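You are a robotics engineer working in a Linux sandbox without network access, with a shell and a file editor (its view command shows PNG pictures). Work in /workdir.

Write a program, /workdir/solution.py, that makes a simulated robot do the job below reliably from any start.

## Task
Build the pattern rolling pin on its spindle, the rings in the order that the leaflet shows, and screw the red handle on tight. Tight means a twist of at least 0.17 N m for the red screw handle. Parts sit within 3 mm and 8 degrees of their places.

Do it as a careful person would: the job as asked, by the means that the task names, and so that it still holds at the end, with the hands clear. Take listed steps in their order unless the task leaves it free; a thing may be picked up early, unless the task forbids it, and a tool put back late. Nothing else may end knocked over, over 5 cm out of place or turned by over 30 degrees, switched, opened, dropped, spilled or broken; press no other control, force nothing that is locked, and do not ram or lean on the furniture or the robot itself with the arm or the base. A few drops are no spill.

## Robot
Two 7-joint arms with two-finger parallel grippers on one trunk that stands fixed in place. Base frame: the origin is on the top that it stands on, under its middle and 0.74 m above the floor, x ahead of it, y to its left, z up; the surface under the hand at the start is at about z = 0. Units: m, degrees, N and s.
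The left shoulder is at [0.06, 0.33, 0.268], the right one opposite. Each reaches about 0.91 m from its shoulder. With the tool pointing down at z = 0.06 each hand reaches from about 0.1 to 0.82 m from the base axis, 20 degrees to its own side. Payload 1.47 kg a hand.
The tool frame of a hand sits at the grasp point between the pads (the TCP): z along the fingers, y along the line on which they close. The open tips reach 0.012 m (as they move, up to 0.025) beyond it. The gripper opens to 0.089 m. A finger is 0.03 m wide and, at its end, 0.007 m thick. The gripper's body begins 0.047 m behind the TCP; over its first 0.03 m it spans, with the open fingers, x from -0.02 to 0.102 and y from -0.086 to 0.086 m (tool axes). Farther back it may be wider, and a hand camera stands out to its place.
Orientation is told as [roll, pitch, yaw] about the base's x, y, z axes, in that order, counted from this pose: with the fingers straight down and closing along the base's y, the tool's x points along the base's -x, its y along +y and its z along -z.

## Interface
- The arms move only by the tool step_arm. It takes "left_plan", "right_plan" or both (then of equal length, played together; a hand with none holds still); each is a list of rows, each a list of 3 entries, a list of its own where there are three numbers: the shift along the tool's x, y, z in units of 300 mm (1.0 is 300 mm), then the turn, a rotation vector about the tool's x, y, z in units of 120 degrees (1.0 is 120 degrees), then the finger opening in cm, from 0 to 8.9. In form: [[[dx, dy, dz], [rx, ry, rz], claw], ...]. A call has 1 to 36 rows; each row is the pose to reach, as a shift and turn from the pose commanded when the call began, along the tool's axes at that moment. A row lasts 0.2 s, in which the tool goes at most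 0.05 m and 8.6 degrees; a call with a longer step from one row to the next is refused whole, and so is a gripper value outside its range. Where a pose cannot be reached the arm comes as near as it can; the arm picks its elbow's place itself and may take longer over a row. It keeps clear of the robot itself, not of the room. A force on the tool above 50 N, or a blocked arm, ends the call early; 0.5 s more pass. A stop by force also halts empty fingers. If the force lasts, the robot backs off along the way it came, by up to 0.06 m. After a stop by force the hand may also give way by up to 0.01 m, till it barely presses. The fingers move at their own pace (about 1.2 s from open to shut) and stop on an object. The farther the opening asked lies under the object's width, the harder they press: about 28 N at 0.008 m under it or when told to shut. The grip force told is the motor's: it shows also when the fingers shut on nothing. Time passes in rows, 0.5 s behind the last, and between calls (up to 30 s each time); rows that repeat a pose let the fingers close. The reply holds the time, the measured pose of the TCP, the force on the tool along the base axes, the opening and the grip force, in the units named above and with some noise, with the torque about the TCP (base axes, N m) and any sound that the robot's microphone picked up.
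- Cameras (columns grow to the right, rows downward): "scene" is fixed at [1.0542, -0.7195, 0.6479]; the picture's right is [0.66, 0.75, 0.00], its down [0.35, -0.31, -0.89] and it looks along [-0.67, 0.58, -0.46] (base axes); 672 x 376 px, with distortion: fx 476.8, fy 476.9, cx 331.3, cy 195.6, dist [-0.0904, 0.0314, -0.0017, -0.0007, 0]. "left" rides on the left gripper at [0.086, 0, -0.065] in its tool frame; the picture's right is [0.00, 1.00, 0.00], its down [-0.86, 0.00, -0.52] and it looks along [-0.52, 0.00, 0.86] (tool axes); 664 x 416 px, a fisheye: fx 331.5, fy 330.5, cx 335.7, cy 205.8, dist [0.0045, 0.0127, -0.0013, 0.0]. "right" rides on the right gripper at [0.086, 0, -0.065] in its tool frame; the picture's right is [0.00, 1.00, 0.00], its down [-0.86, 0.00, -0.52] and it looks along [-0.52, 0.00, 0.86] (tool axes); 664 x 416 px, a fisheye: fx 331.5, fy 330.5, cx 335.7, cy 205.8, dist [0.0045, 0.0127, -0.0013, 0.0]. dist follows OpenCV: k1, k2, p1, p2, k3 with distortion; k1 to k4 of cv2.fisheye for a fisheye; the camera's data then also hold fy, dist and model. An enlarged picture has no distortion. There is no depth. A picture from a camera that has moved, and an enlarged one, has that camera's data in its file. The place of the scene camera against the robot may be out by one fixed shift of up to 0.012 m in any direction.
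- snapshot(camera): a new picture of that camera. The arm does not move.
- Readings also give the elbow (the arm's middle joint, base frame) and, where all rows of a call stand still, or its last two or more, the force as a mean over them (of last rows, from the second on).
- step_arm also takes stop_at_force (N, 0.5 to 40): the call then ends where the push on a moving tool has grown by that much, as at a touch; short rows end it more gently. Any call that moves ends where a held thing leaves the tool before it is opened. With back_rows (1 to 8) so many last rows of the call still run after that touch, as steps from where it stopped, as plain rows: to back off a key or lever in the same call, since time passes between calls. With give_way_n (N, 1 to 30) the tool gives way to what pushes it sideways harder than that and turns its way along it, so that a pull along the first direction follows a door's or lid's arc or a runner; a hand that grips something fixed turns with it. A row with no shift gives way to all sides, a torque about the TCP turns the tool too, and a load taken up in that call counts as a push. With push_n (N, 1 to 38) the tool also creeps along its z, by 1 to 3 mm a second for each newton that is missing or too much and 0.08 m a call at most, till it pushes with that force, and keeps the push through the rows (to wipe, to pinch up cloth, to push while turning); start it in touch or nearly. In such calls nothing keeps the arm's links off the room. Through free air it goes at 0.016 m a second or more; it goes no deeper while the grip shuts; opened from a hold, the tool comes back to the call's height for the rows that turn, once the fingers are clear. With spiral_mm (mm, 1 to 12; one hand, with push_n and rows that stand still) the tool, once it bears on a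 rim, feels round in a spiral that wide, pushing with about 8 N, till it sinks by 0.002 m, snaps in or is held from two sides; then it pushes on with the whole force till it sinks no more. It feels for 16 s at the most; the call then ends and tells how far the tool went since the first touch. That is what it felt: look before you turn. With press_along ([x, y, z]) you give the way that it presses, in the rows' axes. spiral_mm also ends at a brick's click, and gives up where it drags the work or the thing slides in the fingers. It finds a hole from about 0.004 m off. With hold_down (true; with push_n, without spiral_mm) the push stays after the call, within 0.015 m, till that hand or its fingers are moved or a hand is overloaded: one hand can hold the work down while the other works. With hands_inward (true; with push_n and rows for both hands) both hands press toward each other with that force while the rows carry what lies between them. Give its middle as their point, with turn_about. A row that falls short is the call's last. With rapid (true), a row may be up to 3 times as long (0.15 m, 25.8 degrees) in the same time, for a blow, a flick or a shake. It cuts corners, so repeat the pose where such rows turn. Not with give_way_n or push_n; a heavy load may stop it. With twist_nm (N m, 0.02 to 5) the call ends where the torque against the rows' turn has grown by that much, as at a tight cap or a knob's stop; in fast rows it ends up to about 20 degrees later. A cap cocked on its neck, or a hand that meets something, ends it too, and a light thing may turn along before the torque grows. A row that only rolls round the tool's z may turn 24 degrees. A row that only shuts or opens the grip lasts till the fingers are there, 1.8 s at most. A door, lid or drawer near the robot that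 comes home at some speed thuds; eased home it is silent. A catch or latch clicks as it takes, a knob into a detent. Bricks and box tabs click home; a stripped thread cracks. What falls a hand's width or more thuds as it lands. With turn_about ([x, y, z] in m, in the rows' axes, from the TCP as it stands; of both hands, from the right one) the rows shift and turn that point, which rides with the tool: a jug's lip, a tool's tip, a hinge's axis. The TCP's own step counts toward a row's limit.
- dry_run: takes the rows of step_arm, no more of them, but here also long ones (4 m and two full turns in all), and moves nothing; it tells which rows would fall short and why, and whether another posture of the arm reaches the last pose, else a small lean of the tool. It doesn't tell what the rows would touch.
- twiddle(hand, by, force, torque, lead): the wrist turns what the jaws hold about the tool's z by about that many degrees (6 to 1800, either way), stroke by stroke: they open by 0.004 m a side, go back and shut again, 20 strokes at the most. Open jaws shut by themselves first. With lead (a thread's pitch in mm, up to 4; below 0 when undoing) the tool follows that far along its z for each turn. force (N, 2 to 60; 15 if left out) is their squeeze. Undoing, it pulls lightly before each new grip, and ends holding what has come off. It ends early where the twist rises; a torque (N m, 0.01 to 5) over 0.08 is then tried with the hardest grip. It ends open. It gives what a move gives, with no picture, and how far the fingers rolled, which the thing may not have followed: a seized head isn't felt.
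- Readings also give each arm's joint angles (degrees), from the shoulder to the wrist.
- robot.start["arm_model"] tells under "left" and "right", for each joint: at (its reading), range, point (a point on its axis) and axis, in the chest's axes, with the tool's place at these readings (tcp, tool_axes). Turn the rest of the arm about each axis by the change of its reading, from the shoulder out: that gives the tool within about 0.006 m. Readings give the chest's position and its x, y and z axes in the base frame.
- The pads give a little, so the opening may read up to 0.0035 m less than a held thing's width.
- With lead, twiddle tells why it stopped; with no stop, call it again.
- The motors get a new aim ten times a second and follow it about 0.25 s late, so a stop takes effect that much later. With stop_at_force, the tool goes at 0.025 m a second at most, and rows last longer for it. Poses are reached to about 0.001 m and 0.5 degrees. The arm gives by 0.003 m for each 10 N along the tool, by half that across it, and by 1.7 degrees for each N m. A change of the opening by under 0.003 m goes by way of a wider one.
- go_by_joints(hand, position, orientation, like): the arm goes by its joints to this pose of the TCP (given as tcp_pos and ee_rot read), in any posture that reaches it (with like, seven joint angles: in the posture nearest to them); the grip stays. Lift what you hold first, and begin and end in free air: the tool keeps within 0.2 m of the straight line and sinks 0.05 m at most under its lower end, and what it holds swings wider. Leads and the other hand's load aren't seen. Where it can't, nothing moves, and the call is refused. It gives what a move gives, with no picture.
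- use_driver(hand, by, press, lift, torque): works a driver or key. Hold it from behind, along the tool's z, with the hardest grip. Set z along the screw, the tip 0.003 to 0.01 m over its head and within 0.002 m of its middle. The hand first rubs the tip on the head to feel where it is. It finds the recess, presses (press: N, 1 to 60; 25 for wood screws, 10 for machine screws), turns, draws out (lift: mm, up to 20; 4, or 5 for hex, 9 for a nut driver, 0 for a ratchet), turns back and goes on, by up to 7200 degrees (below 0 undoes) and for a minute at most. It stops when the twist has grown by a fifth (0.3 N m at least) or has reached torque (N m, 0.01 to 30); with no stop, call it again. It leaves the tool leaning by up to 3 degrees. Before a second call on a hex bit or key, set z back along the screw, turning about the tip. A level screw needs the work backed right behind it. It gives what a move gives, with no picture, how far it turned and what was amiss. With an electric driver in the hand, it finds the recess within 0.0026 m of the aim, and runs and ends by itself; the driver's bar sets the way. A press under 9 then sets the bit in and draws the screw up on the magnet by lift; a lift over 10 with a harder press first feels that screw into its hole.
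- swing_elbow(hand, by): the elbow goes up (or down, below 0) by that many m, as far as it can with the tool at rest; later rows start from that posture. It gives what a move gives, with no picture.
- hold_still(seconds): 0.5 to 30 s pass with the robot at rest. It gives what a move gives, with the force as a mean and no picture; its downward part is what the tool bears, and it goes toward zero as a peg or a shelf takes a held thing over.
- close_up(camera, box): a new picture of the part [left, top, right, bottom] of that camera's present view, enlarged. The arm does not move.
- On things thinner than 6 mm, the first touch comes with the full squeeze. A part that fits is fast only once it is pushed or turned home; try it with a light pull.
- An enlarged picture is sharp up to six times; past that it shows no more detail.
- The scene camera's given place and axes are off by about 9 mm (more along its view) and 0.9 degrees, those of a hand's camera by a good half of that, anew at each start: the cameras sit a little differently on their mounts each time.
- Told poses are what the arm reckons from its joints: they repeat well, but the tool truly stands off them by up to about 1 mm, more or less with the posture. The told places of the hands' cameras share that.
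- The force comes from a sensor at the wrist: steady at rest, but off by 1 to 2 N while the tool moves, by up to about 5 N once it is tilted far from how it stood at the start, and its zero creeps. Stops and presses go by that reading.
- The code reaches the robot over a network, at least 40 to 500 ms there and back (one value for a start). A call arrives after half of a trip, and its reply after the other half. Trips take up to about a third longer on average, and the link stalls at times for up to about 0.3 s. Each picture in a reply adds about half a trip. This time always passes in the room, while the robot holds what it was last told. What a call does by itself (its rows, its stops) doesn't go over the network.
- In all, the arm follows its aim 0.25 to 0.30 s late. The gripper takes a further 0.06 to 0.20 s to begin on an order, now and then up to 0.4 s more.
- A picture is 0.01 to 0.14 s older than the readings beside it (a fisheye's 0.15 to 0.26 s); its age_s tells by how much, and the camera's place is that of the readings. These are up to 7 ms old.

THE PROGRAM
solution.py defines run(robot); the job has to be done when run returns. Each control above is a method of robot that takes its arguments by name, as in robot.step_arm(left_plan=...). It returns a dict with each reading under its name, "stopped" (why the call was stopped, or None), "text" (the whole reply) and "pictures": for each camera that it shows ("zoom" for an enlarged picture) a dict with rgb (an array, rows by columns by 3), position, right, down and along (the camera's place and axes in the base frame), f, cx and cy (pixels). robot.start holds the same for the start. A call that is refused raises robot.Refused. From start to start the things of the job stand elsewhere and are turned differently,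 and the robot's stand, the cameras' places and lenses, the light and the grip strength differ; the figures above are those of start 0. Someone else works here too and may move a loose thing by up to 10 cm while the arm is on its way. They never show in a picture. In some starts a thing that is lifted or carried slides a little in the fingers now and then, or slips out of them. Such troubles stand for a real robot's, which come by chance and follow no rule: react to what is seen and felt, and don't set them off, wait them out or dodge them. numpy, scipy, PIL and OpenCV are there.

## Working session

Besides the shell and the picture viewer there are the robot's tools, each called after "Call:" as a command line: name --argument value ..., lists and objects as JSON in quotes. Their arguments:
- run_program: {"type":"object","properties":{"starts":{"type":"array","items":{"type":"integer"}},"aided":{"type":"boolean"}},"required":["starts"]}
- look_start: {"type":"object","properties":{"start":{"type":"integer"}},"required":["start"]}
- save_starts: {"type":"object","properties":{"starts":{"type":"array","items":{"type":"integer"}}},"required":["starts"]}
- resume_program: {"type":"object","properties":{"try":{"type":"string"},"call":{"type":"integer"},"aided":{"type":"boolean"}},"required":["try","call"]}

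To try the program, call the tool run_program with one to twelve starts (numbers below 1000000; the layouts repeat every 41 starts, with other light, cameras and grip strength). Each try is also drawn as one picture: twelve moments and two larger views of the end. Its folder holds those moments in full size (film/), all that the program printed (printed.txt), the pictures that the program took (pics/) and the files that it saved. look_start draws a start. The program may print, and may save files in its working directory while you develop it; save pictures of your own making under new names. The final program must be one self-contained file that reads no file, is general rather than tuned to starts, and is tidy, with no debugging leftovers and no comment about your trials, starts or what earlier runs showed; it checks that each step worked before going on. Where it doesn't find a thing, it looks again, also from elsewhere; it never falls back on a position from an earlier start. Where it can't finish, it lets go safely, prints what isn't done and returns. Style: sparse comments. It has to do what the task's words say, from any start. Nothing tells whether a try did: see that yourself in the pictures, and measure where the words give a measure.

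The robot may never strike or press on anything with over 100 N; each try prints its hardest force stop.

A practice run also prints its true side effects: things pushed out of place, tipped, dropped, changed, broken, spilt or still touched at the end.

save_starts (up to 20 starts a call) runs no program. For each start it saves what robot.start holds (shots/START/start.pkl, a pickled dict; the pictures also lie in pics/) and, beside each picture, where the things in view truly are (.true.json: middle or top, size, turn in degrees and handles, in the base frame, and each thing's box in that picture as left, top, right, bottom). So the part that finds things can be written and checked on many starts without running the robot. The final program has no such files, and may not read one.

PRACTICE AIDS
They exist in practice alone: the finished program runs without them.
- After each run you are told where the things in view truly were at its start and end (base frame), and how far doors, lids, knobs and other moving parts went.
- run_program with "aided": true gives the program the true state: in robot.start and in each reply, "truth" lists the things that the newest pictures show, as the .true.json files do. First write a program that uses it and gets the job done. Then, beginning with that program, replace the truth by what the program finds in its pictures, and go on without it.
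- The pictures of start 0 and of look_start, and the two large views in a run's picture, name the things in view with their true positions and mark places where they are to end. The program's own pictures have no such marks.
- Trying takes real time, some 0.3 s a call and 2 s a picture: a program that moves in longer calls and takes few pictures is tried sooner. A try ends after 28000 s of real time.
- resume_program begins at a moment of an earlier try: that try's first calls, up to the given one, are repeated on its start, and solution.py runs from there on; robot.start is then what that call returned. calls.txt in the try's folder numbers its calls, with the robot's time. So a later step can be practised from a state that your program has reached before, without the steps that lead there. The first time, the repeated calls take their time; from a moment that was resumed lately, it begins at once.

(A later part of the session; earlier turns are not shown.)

```bash
cd /workdir && ls && cat mk.sh && cat src/a_head.py src/b_body.py
```

```text
dev
lay.py
lay2.py
mk.sh
pics
runs
shots
solution.py
src
start0
#!/bin/sh
cd /workdir
if [ "$1" = final ]; then cat src/[a-z]_*.py > solution.py; else cat src/[a-z]_*.py dev/wrap.py > solution.py; fi
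python3 -c "import ast;ast.parse(open('solution.py').read())" && wc -l solution.py
"""Builds the pattern rolling pin: reads the leaflet, threads the parts on the spindle, screws the handle on."""
from collections import Counter
from functools import cached_property

import cv2
import numpy as np
from scipy import ndimage, optimize
from scipy.spatial.transform import Rotation

UP = np.array([0.0, 0.0, 1.0])
TOOL_DOWN = np.diag([-1.0, 1.0, -1.0])

RINGS = ("green", "yellow", "red", "blue", "brown")
KIT = Counter(RINGS + ("spacer",) * 4 + ("disc", "handle"))
SIZES = {"spacer": (0.018, 0.010), "disc": (0.024, 0.010), "handle": (0.012, 0.055)}  # radius, height
SIZES.update({ring: (0.0275, 0.018) for ring in RINGS})
HOLE, CORE_RADIUS = 0.0128, 0.0214
PLATE, BLOCK = (0.06, 0.045, 0.0115), (0.0327, 0.0327, 0.053)  # half length, half width, top
FOOT_Z, SHOULDER_Z, TIP_Z = 0.0765, 0.2165, 0.233
THREAD_PITCH, TIGHT = 0.00125, 0.3
SHEET_WIDTH, SHEET_LENGTH, SHEET_LEAN, SHEET_DEPTH = 0.42, 0.297, np.radians(62.6), 0.193
TABLE_COLOUR = np.array([112, 149, 140], np.float32)

PALM, PAD_HALF_WIDTH, WIDE, HOVER = 0.047, 0.016, 0.089, 0.06


class Trouble(Exception):
    """A step did not work; it may be tried again."""


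class Refusal(Trouble):
    """The robot would not carry out a call."""


class Stuck(Exception):
    """The job cannot be finished."""


# ---------------------------------------------------------------- geometry

def first(items):
    return items[0]


def turn(axis, angle):
    angle = np.asarray(angle, float)
    i, j = {"x": (1, 2), "y": (2, 0), "z": (0, 1)}[axis]
    R = np.zeros(angle.shape + (3, 3))
    R[..., 3 - i - j, 3 - i - j] = 1
    R[..., i, i] = R[..., j, j] = np.cos(angle)
    R[..., j, i], R[..., i, j] = np.sin(angle), -np.sin(angle)
    return R


def tool_axes(yaw, tilt=0.0):
    """The fingers point down; a tilt above zero raises the camera's side."""
    return turn("z", yaw) @ TOOL_DOWN @ turn("y", tilt)


def norm(v):
    return np.linalg.norm(v, axis=-1)


def unit(v):
    return v / (norm(v)[..., None] + 1e-12)


def wrap(angle, period=2 * np.pi):
    return (angle + period / 2) % period - period / 2


def at(xy, z):
    return np.array([xy[0], xy[1], z], float)


def heading(angle):
    return np.stack([np.cos(angle), np.sin(angle), np.zeros_like(angle)], -1)


def steps(first, last, step):
    """Angles in degrees from first to last, as radians."""
    return np.radians(np.arange(first, last + step / 2, step))


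def grid(*axes):
    return np.stack(np.meshgrid(*axes, indexing="ij"), -1)


def spread(reach, step):
    return np.arange(-round(reach / step), round(reach / step) + 1) * step


def outside(*gaps):
    """Signed distance from a solid, given the gaps along its perpendicular directions."""
    return np.sqrt(sum(np.maximum(g, 0) ** 2 for g in gaps)) + np.minimum(np.max(gaps, axis=0), 0)


def from_post(P, xy, radius, top):
    return outside(np.hypot(P[..., 0] - xy[0], P[..., 1] - xy[1]) - radius, P[..., 2] - top)


def from_box(P, middle, axes, half):
    return outside(*np.moveaxis(np.abs((P - middle) @ axes) - half, -1, 0))


def from_rod(P, a, b, radius):
    a, way = np.array(a), np.subtract(b, a)
    along = np.clip((P - a) @ way / (way @ way), 0, 1)
    return norm(P - a - along[..., None] * way) - radius


# ---------------------------------------------------------------- the robot's body and the room

def beads(radius, *corners):
    points = [corners[0]]
    for a, b in zip(corners, corners[1:]):
        points += list(np.linspace(a, b, int(np.ceil(norm(np.subtract(b, a)) / 0.04)) + 1)[1:])
    return np.array([(*p, radius) for p in points])


LINK_BALLS = [
    beads(0.050, (0, 0, -0.23), (0, 0, 0), (0, 0.03, 0)),
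    beads(0.048, (0, 0.075, 0), (0, 0.075, 0.11), (0, 0, 0.13), (0, 0, 0.19)),
    beads(0.048, (0, 0, 0.22), (0.0525, 0, 0.293), (0.0525, -0.03, 0.293)),
    beads(0.046, (0, -0.075, 0), (-0.0775, -0.075, 0.07), (-0.0775, 0, 0.08), (-0.0775, 0, 0.2)),
    beads(0.038, (0, 0, -0.14), (0, -0.055, -0.06), (0, -0.055, 0)),
    beads(0.042, (0, 0, 0), (-0.076, 0, 0), (-0.076, 0, 0.097)),
]


def finger_reach(width):
    """How far the fingertips stand beyond the TCP; the linkage pushes them out as it shuts."""
    return np.sqrt(0.0547 ** 2 - (width / 2 - 0.0095) ** 2) - 0.030


def hand_balls(width):
    tip, y = finger_reach(width), width / 2
    balls = [(0.092, 0, -0.077, 0.022), (0.06, 0, -0.105, 0.012), (0, 0, -0.074, 0.028)]
    for s in (-1, 1):
        balls += [(x, s * (y + 0.004), tip - 0.004, 0.004) for x in (-0.012, 0, 0.012)]
        balls += [(x, s * (y + 0.007), tip - z, 0.009) for x in (-0.007, 0.007) for z in (0.016, 0.03)]
        balls += [(0, s * (y + 0.016), tip - 0.048, 0.018), (0, s * (y + 0.028), tip - 0.068, 0.016),
                  (0, s * 0.025, -0.074, 0.029), (0, s * 0.018, -0.11, 0.037), (0, s * 0.048, -0.155, 0.013),
                  (-0.051, s * 0.012, -0.083, 0.019), (-0.051, s * 0.012, -0.108, 0.019)]
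    return np.array(balls)


class Kinematics:
    def __init__(self, model, chest):
        self.limits = np.radians(model["range"])
        points, axes = np.array(model["point"] + [model["tcp"]]), unit(np.array(model["axis"]))
        for i in range(6, -1, -1):
            back = Rotation.from_rotvec(-axes[i] * np.radians(model["at"][i])).as_matrix()
            points[i + 1:] = (points[i + 1:] - points[i]) @ back.T + points[i]
            axes[i + 1:] = axes[i + 1:] @ back.T
        self.sign = np.sign(axes.sum(1))
        self.shoulder = points[0] + chest
        self.upper, self.fore, self.wrist, self.tool = np.diff(points[[0, 3, 4, 6, 7]], axis=0) * [1, 0, 1]

    def frames(self, q):
        q, R, axes = q * self.sign, np.eye(3), []
        for i, axis in enumerate("zyzyzyz"):
            R = R @ turn(axis, q[..., i])
            axes.append(R)
        elbow = self.shoulder + axes[2] @ self.upper
        wrist = elbow + axes[3] @ self.fore
        tcp = wrist + axes[5] @ self.wrist + axes[6] @ self.tool
        axes[6] = axes[6] * [-1, -1, 1]
        return [self.shoulder] * 3 + [elbow, wrist, wrist, tcp], axes

    def pose(self, q):
        origins, axes = self.frames(q)
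        return origins[6], axes[6]

    def balls(self, q, hand):
        """Middles, radii and link numbers of the balls that cover the arm."""
        groups = [g * [1, self.sign[0], 1, 1] for g in LINK_BALLS] + [hand]
        middles = [o[..., None, :] + g[:, :3] @ np.swapaxes(R, -1, -2) for g, o, R in zip(groups, *self.frames(q))]
        links = np.repeat(np.arange(7), [len(g) for g in groups])
        return np.concatenate(middles, -2), np.concatenate(groups)[:, 3], links

    def solve(self, p, R, q7=steps(-165, 165, 3)):
        """All postures that reach a pose, for the given angles of the last joint."""
        R7, q7 = R * [-1, -1, 1], np.asarray(q7) * self.sign[6]
        R6 = R7 @ turn("z", -q7)
        span = p - R7 @ self.tool - R6 @ self.wrist - self.shoulder
        a, b = norm(self.upper), norm(self.fore)
        found = []
        with np.errstate(invalid="ignore"):
            q4 = np.arccos((norm(span) ** 2 - a * a - b * b) / (2 * a * b))
            q4 += np.arctan2(*self.upper[::2]) - np.arctan2(*self.fore[::2])
            span4, span6 = self.upper @ turn("y", q4) + self.fore, np.einsum("nji,nj->ni", R6, span)
            roll = np.arcsin(-span6[:, 1] / span4[:, 0])
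            for q5 in (roll, np.pi - roll):
                q6 = np.arctan2(span4[:, 0] * np.cos(q5), span4[:, 2]) - np.arctan2(span6[:, 0], span6[:, 2])
                R3 = R6 @ turn("y", -q6) @ turn("z", -q5) @ turn("y", -q4)
                for s in (1, -1):
                    q1, q3 = np.arctan2(s * R3[:, 1, 2], s * R3[:, 0, 2]), np.arctan2(s * R3[:, 2, 1], -s * R3[:, 2, 0])
                    found.append(np.c_[q1, s * np.arccos(np.clip(R3[:, 2, 2], -1, 1)), q3, q4, q5, q6, q7])
        q = wrap(np.concatenate(found) * self.sign)
        return q[self.slack(q) > np.radians(6)]

    def slack(self, q):
        return np.minimum(q - self.limits[:, 0], self.limits[:, 1] - q).min(-1)

    def follow(self, q, p, R):
        """The posture for a nearby pose that changes q least, or None."""
        found = self.solve(p, R, q[6] + steps(-60, 60, 1))
        if not len(found):
            return None
        best = found[norm(found - q).argmin()]
        return best if np.abs(best - q).max() < 1.0 else None


class Part:
    """A loose part; its z axis points away from the face that goes down on the spindle."""

    def __init__(self, kind, xy, yaw=0.0, pitch=0.0, floor=0.0):
        self.kind, self.xy, self.yaw, self.pitch, self.floor = kind, np.array(xy[:2], float), yaw, pitch, floor
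        self.radius, self.height = SIZES[kind]

    @property
    def lying(self):
        return abs(np.sin(self.pitch)) > 0.5

    @property
    def middle(self):
        return at(self.xy, self.floor + (self.radius if self.lying else self.height / 2))

    @property
    def axes(self):
        return turn("z", self.yaw) @ turn("y", self.pitch)

    def distance(self, P):
        if self.kind == "handle":
            return from_box(P, self.middle, self.axes, (self.radius, self.radius, self.height / 2))
        return from_post(P, self.xy, self.radius, self.floor + self.height)


class Spindle:
    def __init__(self, xy, yaw):
        self.xy, self.yaw, self.level = np.array(xy[:2], float), yaw, FOOT_Z

    def distance(self, P):
        foot, axes = at(self.xy, 0), turn("z", self.yaw)
        handle = self.level > TIP_Z
        return np.min([from_post(P, self.xy, 0.017 if handle else 0.009, max(TIP_Z, self.level)),
                       from_post(P, self.xy, 0.028, min(self.level, SHOULDER_Z)),
                       from_box(P, foot, axes, BLOCK), from_box(P, foot, axes, PLATE)], axis=0)


class Room:
    def __init__(self):
        self.spindle = self.leaflet = self.wall = None
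        self.parts = []

    def from_leaflet(self, P):
        x, y, z = np.moveaxis((P - at(self.leaflet, 0)) @ turn("z", self.leaflet[2]), -1, 0)
        face, top = z * np.cos(SHEET_LEAN) - y * np.sin(SHEET_LEAN), SHEET_LENGTH * np.sin(SHEET_LEAN)
        return outside(np.abs(x) - SHEET_WIDTH / 2, np.max([face, z - top, y - SHEET_DEPTH], axis=0))

    @staticmethod
    def from_mast(P):
        return np.min([from_post(P, (0, 0), 0.051, 0.07), from_box(P, (-0.015, 0, 0.085), np.eye(3), (0.088, 0.027, 0.012)),
                       from_rod(P, (0, 0, 0.1), (-0.1, 0, 0.9), 0.03),
                       from_box(P, (-0.08, 0, 1.0), np.eye(3), (0.14, 0.12, 0.16))], axis=0)

    def gap(self, P, radii=0.0, skip=()):
        """Free room round balls at P, beyond a margin that suits each obstacle."""
        gaps = [self.from_mast(P) - 0.003]
        if self.spindle and self.spindle not in skip:
            gaps.append(self.spindle.distance(P) - 0.003)
        if self.leaflet is not None:
            gaps += [self.from_leaflet(P) - 0.012, self.wall[1] - P @ self.wall[0] - 0.012]
        gap = np.min(gaps, axis=0)
        low = P[..., 2] < 0.15
        for part in self.parts:
            if part not in skip:
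                gap[low] = np.minimum(gap[low], part.distance(P[low]) - 0.002)
        return gap - radii

    def hides(self, eye, P):
        """Whether the leaflet or the spindle stands between the eye and points near the table."""
        ray = P[..., None, :] + (eye - P)[..., None, :] * np.linspace(0.03, 0.9, 30)[:, None]
        hidden = (self.from_leaflet(ray) < -0.005).any(-1) if self.leaflet is not None else np.zeros(P.shape[:-1], bool)
        return hidden | (self.spindle.distance(ray) < 0).any(-1) if self.spindle else hidden

    def floor(self, xy):
        return PLATE[2] if self.spindle and self.spindle.distance(at(xy, 0)) < 0 else 0.0
```

```bash
cd /workdir && cat src/c_arm.py src/e_view.py
```

```text
# ---------------------------------------------------------------- moving an arm

class Arm:
    def __init__(self, robot, name, room):
        self.robot, self.name, self.room = robot, name, room
        self.kin = Kinematics(robot.start["arm_model"][name], robot.start["chest position"])
        self.other = self.hold = None
        self.opening, self.parked, self.shunned = WIDE, False, []
        self.read(robot.start)
        self.aim_p, self.aim_R = self.p, self.R

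    def read(self, reply):
        def value(key):
            return np.array(reply[f"{self.name}_{key}"], float)

        self.p, self.q, self.width = value("tcp_pos"), np.radians(value("joint angles")), float(value("grip_width"))
        self.R = Rotation.from_euler("xyz", value("ee_rot"), degrees=True).as_matrix() @ TOOL_DOWN
        self.torque = value("torque")

    def call(self, control, **arguments):
        try:
            reply = getattr(self.robot, control)(**arguments)
        except self.robot.Refused as refusal:
            raise Refusal(f"the {self.name} arm refuses: {refusal}") from None
        self.read(reply)
        self.aim_p, self.aim_R, self.parked = self.p, self.R, False
        if self.hold and "left the tool" in (reply["stopped"] or ""):
            self.hold = None
            raise Trouble("it slipped out of the fingers")
        return reply

    def body(self, width=None):
        balls = hand_balls(self.width if width is None else width)
        return np.r_[balls, self.hold.balls()] if self.hold else balls

    def clearance(self, Q, width=None, skip=()):
        """The least free room of each posture; below zero it is too tight."""
        P, radii, link = self.kin.balls(np.atleast_2d(Q), self.body(width))
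        moving = link > 0
        gap = self.room.gap(P[:, moving], (radii + 0.008 * (link < 6))[moving], skip).min(1)
        floor = np.where(radii > 0.0125, 0.005, -0.03) if self.room.spindle else TIP_Z * (link > 2)
        gap = np.minimum(gap, (P[..., 2] - radii - floor)[:, moving].min(1))

        def between(A, ra, B, rb):
            square = (A * A).sum(-1)[..., None] + (B * B).sum(-1)[..., None, :] - 2 * A @ np.swapaxes(B, -1, -2)
            return (np.sqrt(np.maximum(square, 0)) - ra[:, None] - rb).min((1, 2))

        near, far = link < 2, link > 3
        gap = np.minimum(gap, between(P[:, far], radii[far], P[:, near], radii[near]) - 0.006)
        near, far = (link == 2) | (link == 3), link == 6
        gap = np.minimum(gap, between(P[:, far], radii[far], P[:, near], radii[near]))
        theirs, their_radii, their_link = self.other.kin.balls(self.other.q, self.other.body())
        there = their_link == 0 if self.other in skip else their_link >= 0
        return np.minimum(gap, between(P[:, moving], radii[moving], theirs[there], their_radii[there]) - 0.015)

    def failed_near(self, Q):
        return sum((norm(Q - q) < 0.3 for q in self.shunned), np.zeros(Q.shape[:-1]))

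    def awkwardness(self, Q):
        """Prefers a high elbow, joints away from their ends, a wrist bent the usual way and little travel."""
        elbow = self.kin.frames(Q)[0][3]
        return (8 * (0.57 - elbow[..., 2]) + 3 * np.maximum(0.4 - self.kin.slack(Q), 0)
                + 3 * np.clip(0.35 - Q[..., 5], 0, 0.6) + 0.15 * norm(Q - self.q)
                + 0.15 * np.abs(Q[..., 2]) + 0.25 * np.abs(Q[..., 4]) + 3 * self.failed_near(Q))

    def posture(self, poses, width=None, skip=(), touch=()):
        """The best (cost, posture) at the first pose from which the others are reached in straight lines, or None."""
        Q = self.kin.solve(*poses[0])
        if not len(Q):
            return None
        cost = self.awkwardness(Q)
        order = cost.argsort()[:60]
        gap = self.clearance(Q[order], width, skip)
        Q, cost, gap = Q[order][gap > 0], cost[order][gap > 0], gap[gap > 0]
        found = []
        for i in (cost + 30 * np.maximum(0.03 - gap, 0)).argsort()[:6]:
            track = [Q[i]]
            for pose in poses[1:]:
                track.append(None if track[-1] is None else self.kin.follow(track[-1], *pose))
            if track[-1] is not None:
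                least = min(gap[i], self.clearance(np.array(track), width, (*skip, *touch)).min())
                if least > 0:
                    found.append((self.awkwardness(np.array(track)).max() + 30 * max(0.03 - least, 0), Q[i]))
        return min(found, key=first, default=None)

    def choose(self, options, enough=8, **limits):
        """The best (cost, posture, label) among options (penalty, poses, label), or None."""
        found = []
        for penalty, poses, label in sorted(options, key=first):
            posture = self.posture(poses, **limits)
            if posture:
                found.append((penalty + posture[0], posture[1], label))
            if len(found) >= enough:
                break
        return min(found, key=first, default=None)

    def route(self, goal):
        """Postures that lead to the goal along straight lines in joint space."""
        def lifted(q):
            p, R = self.kin.pose(q)
            found = [q]
            while found[-1] is not None and p[2] < 0.36:
                p = p + 0.05 * UP
                found.append(self.kin.follow(found[-1], p, R))
            return [q for q in found if q is not None]

        def free(a, b):
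            key = a.tobytes(), b.tobytes(), margin
            if key not in known:
                Q = np.linspace(a, b, int(norm(b - a) / 0.03) + 2)
                from_start, from_goal = norm(Q - self.q), norm(Q - goal)
                wanted = np.minimum(np.minimum(ends[0] + 0.04 * from_start, ends[1] + 0.04 * from_goal), margin)
                tcp = self.kin.pose(Q)[0]
                lowest = np.min([p[2] + 0.5 * norm((tcp - p)[:, :2]) for p in self.kin.pose(np.array([self.q, goal]))[0]], 0)
                known[key] = ((tcp[:, 2] > np.minimum(lowest, 0.16) - 0.02).all()
                              and not self.failed_near(Q[np.minimum(from_start, from_goal) > 0.35]).any()
                              and all((self.clearance(Q[::n]) > wanted[::n]).all() for n in (6, 1)))
            return known[key]

        ends = np.minimum(self.clearance([self.q, goal]), 0.01) - 0.003
        known, rng = {}, np.random.default_rng(len(self.shunned))
        ups, downs = lifted(self.q), lifted(goal)
        for margin, scatter, count in ((0.02, 0, 0), (0.02, 0.35, 60), (0.008, 0.35, 60), (0.008, 0.8, 300)):
            ways = [[self.q, a, b, goal] for a in ups for b in downs]
            for _ in range(count):
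                a, b = ups[rng.integers(len(ups))], downs[rng.integers(len(downs))]
                via = a + (b - a) * rng.uniform(0.1, 0.9, 7) + rng.normal(0, scatter, 7) * [1, 1, 1, 1, 0.5, 0.7, 1]
                if self.kin.slack(via) > 0.15:
                    ways.append([self.q, a, via, b, goal])
            for way in sorted(ways, key=lambda w: norm(np.diff(w, axis=0)).sum() + 0.1 * len({id(q) for q in w})):
                legs = [(a, b) for a, b in zip(way, way[1:]) if a is not b]
                if all(free(a, b) for a, b in legs):
                    return [b for _, b in legs]
        self.shunned.append(goal)
        raise Trouble(f"there is no free way for the {self.name} arm")

    def travel(self, goal):
        """Goes to a posture in short legs; where a leg is refused, it seeks another way."""
        for _ in range(3):
            corners = [self.q, *self.route(goal)]
            try:
                for a, b in zip(corners, corners[1:]):
                    count = int(np.abs((b - a) * [1, 1, 1, 1, 1, 0.7, 0.25]).max() / 0.7) + 1
                    for q in np.linspace(a, b, count + 1)[1:]:
                        self.go(q)
                return self.move(*self.kin.pose(goal))
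            except Refusal:
                self.shunned.append(q)
        raise Trouble(f"the {self.name} arm cannot get there")

    def go(self, q):
        p, R = self.kin.pose(q)
        angles = Rotation.from_matrix(R @ TOOL_DOWN).as_euler("xyz", degrees=True)
        reply = self.call("go_by_joints", hand=self.name, position=p.tolist(), orientation=angles.tolist(),
                          like=np.degrees(q).tolist())
        if reply["stopped"]:
            self.shunned.append(q)
            raise Trouble(reply["stopped"])
        self.aim_p, self.aim_R = p, R

    def move(self, p=None, R=None, opening=None, pace=0.03, rest=0, **stops):
        """A straight move of the tool; tells whether it got there without one of the stops asked for."""
        p0, R0 = self.aim_p, self.aim_R
        p, R = p0 if p is None else p, R0 if R is None else R
        self.opening = self.opening if opening is None else float(np.clip(opening, 0, WIDE))
        shift, spin = (p - p0) @ R0, Rotation.from_matrix(R0.T @ R).as_rotvec(degrees=True)
        count = int(min(max(norm(shift) / pace, norm(spin) / (pace * 260)) + 1, 36 - rest))
        shares = np.minimum(np.arange(1, count + rest + 1) / count, 1)
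        rows = [[(shift * s / 0.3).tolist(), (spin * s / 120).tolist(), round(self.opening * 100, 3)] for s in shares]
        stopped = self.call("step_arm", **{f"{self.name}_plan": rows}, **stops)["stopped"]
        if stopped and "row's line" in stopped and norm(spin) < 0.1:
            self.aim_p, self.aim_R = p0 + unit(p - p0) * (unit(p - p0) @ (self.p - p0)), R0
        elif not stopped and norm(self.p - p) < 0.004:
            self.aim_p, self.aim_R = p, R
        elif not (stopped and stops):
            self.shunned.append(self.q)
            raise Trouble(stopped or f"the {self.name} arm falls short")
        return not stopped


# ---------------------------------------------------------------- pictures

def blur(image, sigma):
    return cv2.GaussianBlur(image.astype(np.float32), (0, 0), sigma)


def disc(radius):
    return cv2.getStructuringElement(cv2.MORPH_ELLIPSE, (2 * radius + 1,) * 2)


def is_table(colours):
    r, g, b = np.moveaxis(colours, -1, 0)
    return (g - r > 0.11 * g + 2) & (b > r) & (b < 1.25 * g) & (g > 35)


class View:
    """A picture with its camera; the fix is the camera's shift and turn on its mount, in its own axes."""

    def __init__(self, picture, fix=np.zeros(6)):
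        self.picture = picture
        axes = np.array([picture["right"], picture["down"], picture["along"]], float).T
        self.eye = np.array(picture["position"]) + axes @ fix[:3]
        self.axes = axes @ Rotation.from_rotvec(fix[3:]).as_matrix()
        self.size = np.array(picture["rgb"].shape[1::-1])

    @cached_property
    def rgb(self):
        """The picture with its colours scaled so that the table looks as usual."""
        rgb = self.picture["rgb"].astype(np.float32)
        table = rgb[::3, ::3][is_table(blur(rgb, 1.5)[::3, ::3])]
        return rgb * (TABLE_COLOUR / np.median(table, 0)) if len(table) > 1000 else rgb

    def project(self, P):
        """Pixels of points; far outside of the picture for those behind the camera or beyond its lens."""
        lens = self.picture
        x, y, z = np.moveaxis((P - self.eye) @ self.axes, -1, 0)
        r = np.hypot(x, y) + 1e-12
        angle = np.arctan2(r, z)
        if lens.get("model") == "fisheye":
            scale = angle * np.polyval([*lens["dist"][::-1], 1], angle ** 2) / r
            x, y, limit = x * scale, y * scale, 1.05
        else:
            x, y, limit = x / np.maximum(z, 1e-6), y / np.maximum(z, 1e-6), 1.35
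            if "dist" in lens:
                k1, k2, p1, p2, k3 = lens["dist"]
                r2, limit = x * x + y * y, 0.9
                gain = np.polyval([k3, k2, k1, 1], r2)
                x, y = x * gain + 2 * p1 * x * y + p2 * (r2 + 2 * x * x), y * gain + 2 * p2 * x * y + p1 * (r2 + 2 * y * y)
        pixels = np.stack([lens["f"] * x + lens["cx"], lens.get("fy", lens["f"]) * y + lens["cy"]], -1)
        return np.where((angle < limit)[..., None], pixels, -1e4)

    def shows(self, P, border=0):
        pixels = self.project(P)
        return ((pixels >= border) & (pixels <= self.size - 1 - border)).all(-1)

    def sample(self, P, image=None):
        """The image's values at points in the room; zero where the picture does not show them."""
        image = self.rgb if image is None else image
        pixels = self.project(P).astype(np.float32).reshape(-1, 2)
        rows = np.pad(pixels, ((0, -len(pixels) % 1024), (0, 0))).reshape(-1, 1024, 2)
        values = cv2.remap(image, rows, None, cv2.INTER_LINEAR).reshape(-1, *image.shape[2:])
        return values[:len(pixels)].reshape(P.shape[:-1] + image.shape[2:])

    def onto(self, P, z):
        """Where the lines of sight through P meet the height z."""
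        return self.eye + (P - self.eye) * ((z - self.eye[2]) / (P[..., 2] - self.eye[2]))[..., None]


def best_pose(score, middle, reach, step, rounds=4):
    """The pose that scores best: a search on a grid, then on ever finer ones."""
    middle, reach, step = (np.array(v, float) for v in (middle, reach, step))
    for _ in range(rounds):
        poses = middle + grid(*map(spread, reach, step)).reshape(-1, len(middle))
        scores = np.concatenate([score(poses[i:i + 2000]) for i in range(0, len(poses), 2000)])
        middle, reach, step = poses[scores.argmax()], np.where(reach > 0, step, 0), step / 3
    return middle, scores.max()


def placed(points, poses):
    """Points of a thing in the room, for each of its poses (x, y, yaw)."""
    poses = np.asarray(poses)
    return points @ np.swapaxes(turn("z", poses[..., 2]), -1, -2) + (poses * [1, 1, 0])[..., None, :]


def circle(radius, count=32):
    """Points of an outline and their outward directions."""
    normals = heading(np.arange(count) * 2 * np.pi / count)
    return np.array([radius * normals, normals])


def oblong(half_x, half_y, share=0.75, count=8):
    normals = np.repeat(heading(steps(0, 270, 90)), count, 0)
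    along = np.tile(np.linspace(-share, share, count), 4)[:, None] * np.cross(UP, normals)
    return np.array([(normals + along) * [half_x, half_y, 0], normals])


class Edges:
    """Tells how well the outlines of things fall on a picture's edges, as probed across a gap."""

    def __init__(self, view, about, gap):
        pixel = norm(about - view.eye) / view.picture["f"]
        self.view, self.gap = view, max(gap, pixel)
        self.image = blur(np.log(view.rgb + 25), 0.7 * self.gap / pixel)

    def prism(self, outline, height, middles, axes, silhouette=False):
        """The contrast along an outline on top of a prism, or along its foot where a side faces the camera."""
        points, normals = (v @ np.swapaxes(axes, -1, -2) for v in outline)
        points = points + middles[..., None, :]
        facing = silhouette & (((self.view.eye - points) * normals).sum(-1) > 0)
        points = points + axes[..., None, :, 2] * height * (0.5 - facing[..., None])
        inner, outer = (self.view.sample(points + s * self.gap * normals, self.image) for s in (-1, 1))
        return (np.tanh(norm(inner - outer) / 0.6) * (inner[..., 0] > 3) * (outer[..., 0] > 3)).mean(-1)

    def hole(self, kind, *pose):
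        radius, height = SIZES[kind]
        return self.prism(oblong(radius, radius, 0.55) if kind == "handle" else oblong(HOLE / 2, HOLE / 2), height, *pose)

    def rim(self, kind, *pose):
        radius, height = SIZES[kind]
        if kind in RINGS:
            return self.prism(circle(CORE_RADIUS), height, *pose)
        return self.prism(oblong(radius, radius, 0.55) if kind == "handle" else circle(radius), height, *pose, True)

    def part(self, kind, *pose):
        return (self.hole(kind, *pose) + self.rim(kind, *pose)) / 2


def upright(poses, z):
    """Middles and axes for poses (x, y, yaw) at a height."""
    return poses * [1, 1, 0] + z * UP, turn("z", poses[..., 2])


def shade(colour, light):
    """Two figures for the hue and one for the brightness against a light patch nearby."""
    r, g, b = np.moveaxis(np.log(colour + 1), -1, 0)
    return np.stack([r - g, b - g, g - np.log(light + 1)], -1)


def enlarge(robot, camera, view, points):
    """An enlarged picture of the part of a camera's view that holds the points."""
    pixels = np.clip(view.project(points), 0, view.size)
    half = np.maximum(np.ptp(pixels, axis=0) / 2, 30)
    middle = np.clip((pixels.min(0) + pixels.max(0)) / 2, half, view.size - half)
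    return robot.close_up(camera=camera, box=np.r_[middle - half, middle + half].tolist())["pictures"]["zoom"]
```

```bash
cd /workdir && cat src/f_scene.py src/g_parts.py
```

```text
# ---------------------------------------------------------------- the leaflet, the wall and the spindle

def on_sheet(uv):
    """Leaflet points from their places to the right of its middle and up from its lower edge."""
    u, v = np.moveaxis(np.asarray(uv, float), -1, 0)
    return np.stack([u, v * np.cos(SHEET_LEAN), v * np.sin(SHEET_LEAN)], -1)


def find_leaflet(views, near=None):
    """Seeks a sheet of printed paper that stands on the table; gives its pose and a score."""
    layers = []
    for view in views:
        rgb = blur(view.rgb, 0.8)
        grey = rgb.mean(-1)
        bare = cv2.morphologyEx(rgb, cv2.MORPH_CLOSE, disc(4))
        paper = (np.ptp(bare / [1.05, 1, 0.93], axis=-1) < 0.16 * bare[..., 1]) & (bare[..., 1] > 140)
        ink = paper & (grey < 0.88 * bare.mean(-1))
        printed = paper * np.minimum(blur(ink, 12) / 0.04, 1)
        layers.append(blur(printed - is_table(rgb), 1.5))

    half = SHEET_WIDTH / 2

    def scorer(edge):
        across, up = np.linspace(edge - half, half - edge, 7), np.linspace(edge, SHEET_LENGTH - edge, 4)
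        inner = on_sheet(grid(across, up).reshape(-1, 2))
        outer = np.r_[np.c_[across, np.full(7, -edge), np.zeros(7)], on_sheet(grid([-half - edge, half + edge], up).reshape(-1, 2))]
        points, weights = np.r_[inner, outer], np.r_[np.full(len(inner), 1 / len(inner)), np.full(len(outer), -1 / len(outer))]
        return lambda poses: sum(view.sample(placed(points, poses), layer) @ weights for view, layer in zip(views, layers))

    if near is None:
        near = best_pose(scorer(0.03), (0.5, 0, 0), (0.5, 0.8, np.pi), (0.04, 0.04, 0.2), 1)[0]
    near = best_pose(scorer(0.015), near, (0.06, 0.06, 0.25), (0.012, 0.012, 0.05), 2)[0]
    return best_pose(scorer(0.005), near, (0.016, 0.016, 0.06), (0.004, 0.004, 0.015), 3)


PRINTED = {"green": (-0.17, -0.45, -1.12), "yellow": (0.3, -0.75, -0.88), "red": (0.68, -0.13, -1.48), "blue": (-0.14, 0.2, -1.33),
           "brown": (0.26, -0.17, -1.45), "disc": (0.22, -0.32, -0.68), "spacer": (0.02, -0.05, -0.32)}


def step_places():
    """Where the panels after the first draw the side of the part that they add."""
    panels = np.arange(1, sum(KIT.values()))
    return np.c_[0.0818 * (panels % 5 - 2), 0.229 - 0.088 * (panels // 5)]


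def read_leaflet(view, leaflet):
    """The parts in the order of the leaflet's steps, or None if the picture leaves a doubt."""
    def colours(places, poses, image=None):
        values = view.sample(placed(on_sheet(places).reshape(-1, 3), poses), image)
        return values.reshape(*np.shape(poses)[:-1], *places.shape[:-1], -1)

    band = step_places()[:, None] + grid(spread(0.012, 0.002), spread(0.002, 0.002)).reshape(-1, 2)
    pose = find_leaflet([view], leaflet)[0]
    dark = blur(view.rgb[..., 2], 1.5)
    pose = best_pose(lambda poses: -colours(band, poses, dark).mean((1, 2, 3)), pose, (0.018, 0.018, 0.06), (0.003, 0.003, 0.015), 2)[0]
    paper = np.median(colours(step_places()[:, None] + grid([-0.029, 0.029], spread(0.008, 0.004)).reshape(-1, 2), pose), 1)
    if paper.min() < 100:
        return None
    shades = shade(np.median(colours(band, pose), 1) / paper * 255, 255)
    kinds = list(PRINTED)
    misfit = norm((shades[:, None] - np.array(list(PRINTED.values()))) * [1, 1, 0.6])
    order = [kinds[i] for i in misfit.argmin(1)] + ["handle"]
    return order if Counter(order) == KIT and misfit.min(1).max() < 0.4 else None


GROUND = grid(np.arange(-0.2, 1.1, 0.01), np.arange(-0.9, 0.9, 0.01), [0.0])[:, :, 0]


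def find_table(views):
    """The cells of the ground grid where the pictures show bare table."""
    seen = np.any([is_table(view.sample(GROUND)) & (norm(GROUND - view.eye) < 3 * view.eye[2]) for view in views], axis=0)
    labels, _ = ndimage.label(ndimage.binary_opening(seen, np.ones((3, 3))))
    return (labels > 0) & (np.bincount(labels.ravel())[labels] > 100)


def find_wall(table, leaflet):
    """The wall rises from the table's edge behind the leaflet; all four edges tell how the table is turned."""
    normals = heading(leaflet[2] + steps(65, 115, 0.5) + steps(0, 270, 90)[:, None])
    rim = GROUND[table & ~ndimage.binary_erosion(table, iterations=4)]
    reach = normals @ rim.T
    edge = np.partition(reach, -5)[..., -5]
    best = np.exp(-np.abs(edge[..., None] - reach) / 0.015).sum((0, 2)).argmax()
    return normals[0, best], edge[0, best] + 0.003


def find_spindle(view):
    """Seeks a wooden plate with bare table all round it; gives its pose, or None."""
    r, g, b = np.moveaxis(blur(view.rgb, 1), -1, 0)
    wood = (r > 1.02 * g) & (g > 1.18 * b) & (r > 90)
    layer = blur(1.0 * wood - is_table(view.rgb), 1)
    inner = np.r_[oblong(0.052, 0.037, 1, 4)[0], circle(0.02, 6)[0]] + PLATE[2] * UP
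    outer = oblong(0.07, 0.055, 1, 4)[0]

    def score(poses):
        return view.sample(placed(inner, poses), layer).mean(-1) - view.sample(placed(outer, poses), layer).mean(-1)

    cells = GROUND[ndimage.uniform_filter(view.sample(GROUND, wood.astype(np.float32)), 7) > 0.7]
    cells = cells[norm(cells - view.eye) < 1.8 * view.eye[2]]
    if not len(cells):
        return None
    poses = (cells[:, None] + steps(0, 165, 15)[:, None] * UP).reshape(-1, 3)
    pose, fit = best_pose(score, poses[score(poses).argmax()], (0.01, 0.01, 0.2), (0.003, 0.003, 0.05), 2)
    return measure_spindle(view, pose) if fit > 1.3 else None


def measure_spindle(view, pose):
    def scorer(edges):
        return lambda poses: (edges.prism(oblong(*PLATE[:2], 0.9, 16), PLATE[2], *upright(poses, PLATE[2] / 2), True)
                              + 0.3 * edges.prism(oblong(*BLOCK[:2]), 0, *upright(poses, BLOCK[2])))

    rough, fine = (Edges(view, at(pose, 0), gap) for gap in (0.003, 0.0007))
    pose = best_pose(scorer(rough), pose, (0.014, 0.014, 0.12), (0.002, 0.002, 0.04), 2)[0]
    pose, score = best_pose(scorer(fine), pose, (0.002, 0.002, 0.03), (0.0007, 0.0007, 0.01), 3)
    return pose if score > 0.35 else None


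# ---------------------------------------------------------------- finding the parts

def redness(colours):
    r, g, b = np.moveaxis(colours, -1, 0)
    return np.clip(((r - np.maximum(g, b) - np.abs(g - b)) / (r + 25) - 0.15) / 0.15, 0, 1)


def peaks(score, floor, apart):
    rows, columns = np.nonzero((score > floor) & (score >= cv2.dilate(score, disc(apart))))
    order = np.argsort(-score[rows, columns])
    return rows[order], columns[order]


def spot_parts(view):
    """Places that may hold a part: a dark hole in a bright face, or a solid patch of red."""
    step, reach = 0.0015, 0.1 + view.eye[2]
    P = grid(view.eye[0] + spread(reach, step), view.eye[1] + spread(reach, step), [0.014])[:, :, 0]
    colours = view.sample(P)
    near = norm(P[..., :2] - view.eye[:2]) < reach
    on_table = cv2.blur(is_table(colours).astype(np.float32), (71, 71)) > 0.2
    red = blur(colours[..., 0], 1.2)
    around = np.min([np.roll(red, np.round(heading(a)[:2] * 0.013 / step).astype(int), (0, 1)) for a in steps(0, 330, 30)], axis=0)
    holed = blur((around - red) / (around + 20), 1) * (around > 130) * (red > 5)
    solid = cv2.distanceTransform((redness(blur(colours, 1)) > 0.5).astype(np.uint8), cv2.DIST_L2, 3) * step
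    return P[peaks(holed * near * on_table, 0.08, 12)], P[peaks(blur(solid, 3) * near * on_table, 0.005, 25)]


RIMS = {"green": (-0.35, -0.75, -0.22), "yellow": (0.3, -1.3, 0.02), "red": (1.02, -0.25, -0.85), "blue": (-0.4, 0.38, -0.45),
        "brown": (0.47, -0.4, -0.76)}
BARE = [(-0.26, -0.07, -0.25), (0.22, -0.35, 0)]


def kind_by_colour(view, top):
    """Which holed part has its top there, by the colours beside its hole; None if they suit none."""
    away = circle(1)[1]
    away = away[away @ unit((top - view.eye) * [1, 1, 0]) > -0.2]
    face, core, rim = (np.median(view.sample(top + r * away), 0) for r in (0.0135, 0.0198, 0.025))
    if shade(face, 1)[0] < -0.1 or face.min() < 30:
        return None
    if face[2] > 0.72 * face[0] and core[2] < 0.8 * face[2]:
        return "spacer"
    misfit = norm((shade(rim, face[1]) - np.array([*RIMS.values(), *BARE])) * [1, 1, 0.7])
    return [*RIMS, "disc", "disc"][misfit.argmin()] if misfit.min() < 0.65 and face[2] < 0.9 * face[0] else None


def measure_holed(view, seen, room, kind=None):
    """The ring, spacer or disc whose hole is seen about that point, or None."""
    rough, fine = Edges(view, seen, 0.0012), Edges(view, seen, 0.0004)
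    floor = room.floor(view.onto(seen, PLATE[2] + 0.014))
    z = floor + 0.018
    pose, score = best_pose(lambda poses: rough.hole(RINGS[0], *upright(poses, z - 0.009)), view.onto(seen, z) * [1, 1, 0],
                            (0.004, 0.004, 0.7), (0.001, 0.001, 0.175), 2)
    kind = kind or kind_by_colour(view, at(pose, z))
    if kind is None or score < 0.4:
        return None
    height = SIZES[kind][1]
    pose[:2], z = view.onto(at(pose, z), floor + height)[:2], floor + height / 2
    pose = best_pose(lambda poses: rough.part(kind, *upright(poses, z)), pose, (0.002, 0.002, 0.1), (0.001, 0.001, 0.1), 2)[0]
    pose = best_pose(lambda poses: fine.part(kind, *upright(poses, z)), pose, (0.0008, 0.0008, 0.12), (0.0004, 0.0004, 0.03), 3)[0]
    sure = rough.hole(kind, *upright(pose, z)) > 0.5 and rough.rim(kind, *upright(pose, z)) > 0.25
    return Part(kind, pose, pose[2], floor=floor) if sure else None


def measure_handle(view, seen, room, kind="handle"):
    """The handle, standing or lying, whose silhouette covers the red patch about that point, or None."""
    scale = 0.0008 / (norm(seen - view.eye) / view.picture["f"])
    corner = view.project(seen) - 80 * scale
    red = cv2.warpAffine(blur(redness(blur(view.rgb, 1)), max(0.4 * scale, 0.3)), np.c_[np.eye(2) * scale, corner], (160, 160),
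                         flags=cv2.INTER_LINEAR | cv2.WARP_INVERSE_MAP)
    radius, height = SIZES[kind]
    rounded = circle(0.005, 16)[0] @ turn("z", 0.2)
    rounded[:, :2] += np.sign(rounded[:, :2]) * (radius - 0.005)
    body = np.r_[rounded + height / 2 * UP, rounded - height / 2 * UP]

    def masks(part, poses):
        for pixels in view.project(placed(body @ turn("y", part.pitch).T + part.middle[2] * UP, poses)):
            hull = cv2.convexHull(np.round(16 * (pixels - corner) / scale).astype(np.int32))
            yield cv2.fillConvexPoly(np.zeros((160, 160), np.uint8), hull, 1, shift=4)

    fits, worth = [], 2 * red - 1
    for pitch, turns, bonus in ((0.0, 0.6, 1.03), (np.pi / 2, 1.5, 1.0)):
        part = Part(kind, seen, pitch=pitch, floor=room.floor(seen))
        pose, score = best_pose(lambda poses: np.array([cv2.mean(worth, m)[0] * cv2.countNonZero(m) for m in masks(part, poses)]),
                                view.onto(seen, part.middle[2]) * [1, 1, 0], (0.02, 0.02, turns), (0.004, 0.004, 0.3))
        part.xy, part.yaw = pose[:2], pose[2]
        fits.append((score * bonus, part, next(masks(part, pose[None]))))
    _, part, mask = max(fits, key=lambda fit: fit[0])
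    around = cv2.dilate(mask, disc(6)) - cv2.dilate(mask, disc(2))
    whole = view.shows(part.middle + body @ part.axes.T, 2).all()
    return part if whole and cv2.mean(red, mask)[0] > 0.8 and cv2.mean(red, around)[0] < 0.3 else None


def measure_held(view, kind, middle, axes, across):
    """The pose of a part that may have slid between the pads, or turned about the line across them; None if unseen."""
    ahead = unit(np.cross(across, axes[:, 2]))

    def poses(changes):
        spun = Rotation.from_rotvec(changes[:, 3:4] * across) * Rotation.from_rotvec(changes[:, 4:5] * axes[:, 2])
        return middle + changes[:, :3] @ np.array([ahead, across, axes[:, 2]]), spun.as_matrix() @ axes

    def fit(freedom):
        near = np.array([0.001, 0.001, 0.001, 0.04, 0.04]) * (np.array(freedom) > 0)
        change = best_pose(lambda c: rough.part(kind, *poses(c)), np.zeros(5), freedom, (0.0015, 0.0015, 0.0015, 0.1, 0.1), 3)[0]
        for _ in range(3):
            change, score = best_pose(lambda c: fine.part(kind, *poses(c)), change, near / 2, np.maximum(near, 1e-9) / 2, 2)
        return change, score

    rough, fine = Edges(view, middle, 0.001), Edges(view, middle, 0.0003)
    spin = 0 if kind == "handle" else 0.2
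    plain, free = fit((0.009, 0.0015, 0, 0, spin)), fit((0.012, 0.0015, 0.012, 0.5, spin))
    change, score = free if free[1] > plain[1] + 0.05 else plain
    return tuple(v[0] for v in poses(change[None])) if score > 0.3 else None


def measure_on_spindle(view, kind, spindle, low, high):
    """The middle of a part whose lower face is on the spindle between two heights, or None."""
    half, axes = SIZES[kind][1] / 2, turn("z", spindle.yaw)
    middle = at(spindle.xy, (low + high) / 2 + half)
    rough, fine = Edges(view, middle, 0.001), Edges(view, middle, 0.0004)
    middle = best_pose(lambda P: rough.rim(kind, P, axes), middle, (0.002, 0.002, (high - low) / 2), (0.001, 0.001, 0.0015), 2)[0]
    middle, score = best_pose(lambda P: fine.rim(kind, P, axes), middle, (0.001, 0.001, 0.002), (0.00025, 0.00025, 0.0005), 2)
    return middle if score > 0.3 else None


class Survey:
    """Sightings of still things from many poses tell both where they are and how the hand cameras sit."""

    def __init__(self):
        self.fixes = np.zeros((2, 6))
        self.things, self.sightings = [], []

    def settled(self, camera):
        return len({tuple(s[2]) for s in self.sightings if s[0] == camera}) >= 3

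    def add(self, camera, view, thing, point, doubt=1.0):
        if thing not in self.things:
            self.things.append(thing)
        told, ray = View(view.picture), point - view.eye
        doubt *= 0.0002 + 0.0025 * (ray @ ray) / abs(ray[2])
        self.sightings.append((camera, self.things.index(thing), told.eye, told.axes, ray @ view.axes, point[2], doubt))

    def adjust(self):
        if not self.sightings:
            return
        camera, thing, eyes, axes, rays, heights, doubts = map(np.array, zip(*self.sightings))
        shares = (thing == np.arange(len(self.things))[:, None]) / doubts ** 2
        shares /= shares.sum(1, keepdims=True)

        def places(fixes):
            fix = fixes.reshape(2, 6)[camera]
            eye = eyes + np.einsum("nij,nj->ni", axes, fix[:, :3])
            ray = np.einsum("nij,nj->ni", axes, Rotation.from_rotvec(fix[:, 3:]).apply(rays))
            return (eye + ray * ((heights - eye[:, 2]) / ray[:, 2])[:, None])[:, :2]

        def misfits(fixes):
            xy = places(fixes)
            return np.r_[((xy - (shares @ xy)[thing]) / doubts[:, None]).ravel(), fixes / usual]

        usual = np.tile(np.repeat([0.005, 0.008], 3), 2)
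        fixes = optimize.least_squares(misfits, self.fixes.ravel(), x_scale=usual, loss="soft_l1", f_scale=1.5).x
        self.fixes = fixes.reshape(2, 6)
        for item, xy in zip(self.things, shares @ places(fixes)):
            item.xy = xy
```

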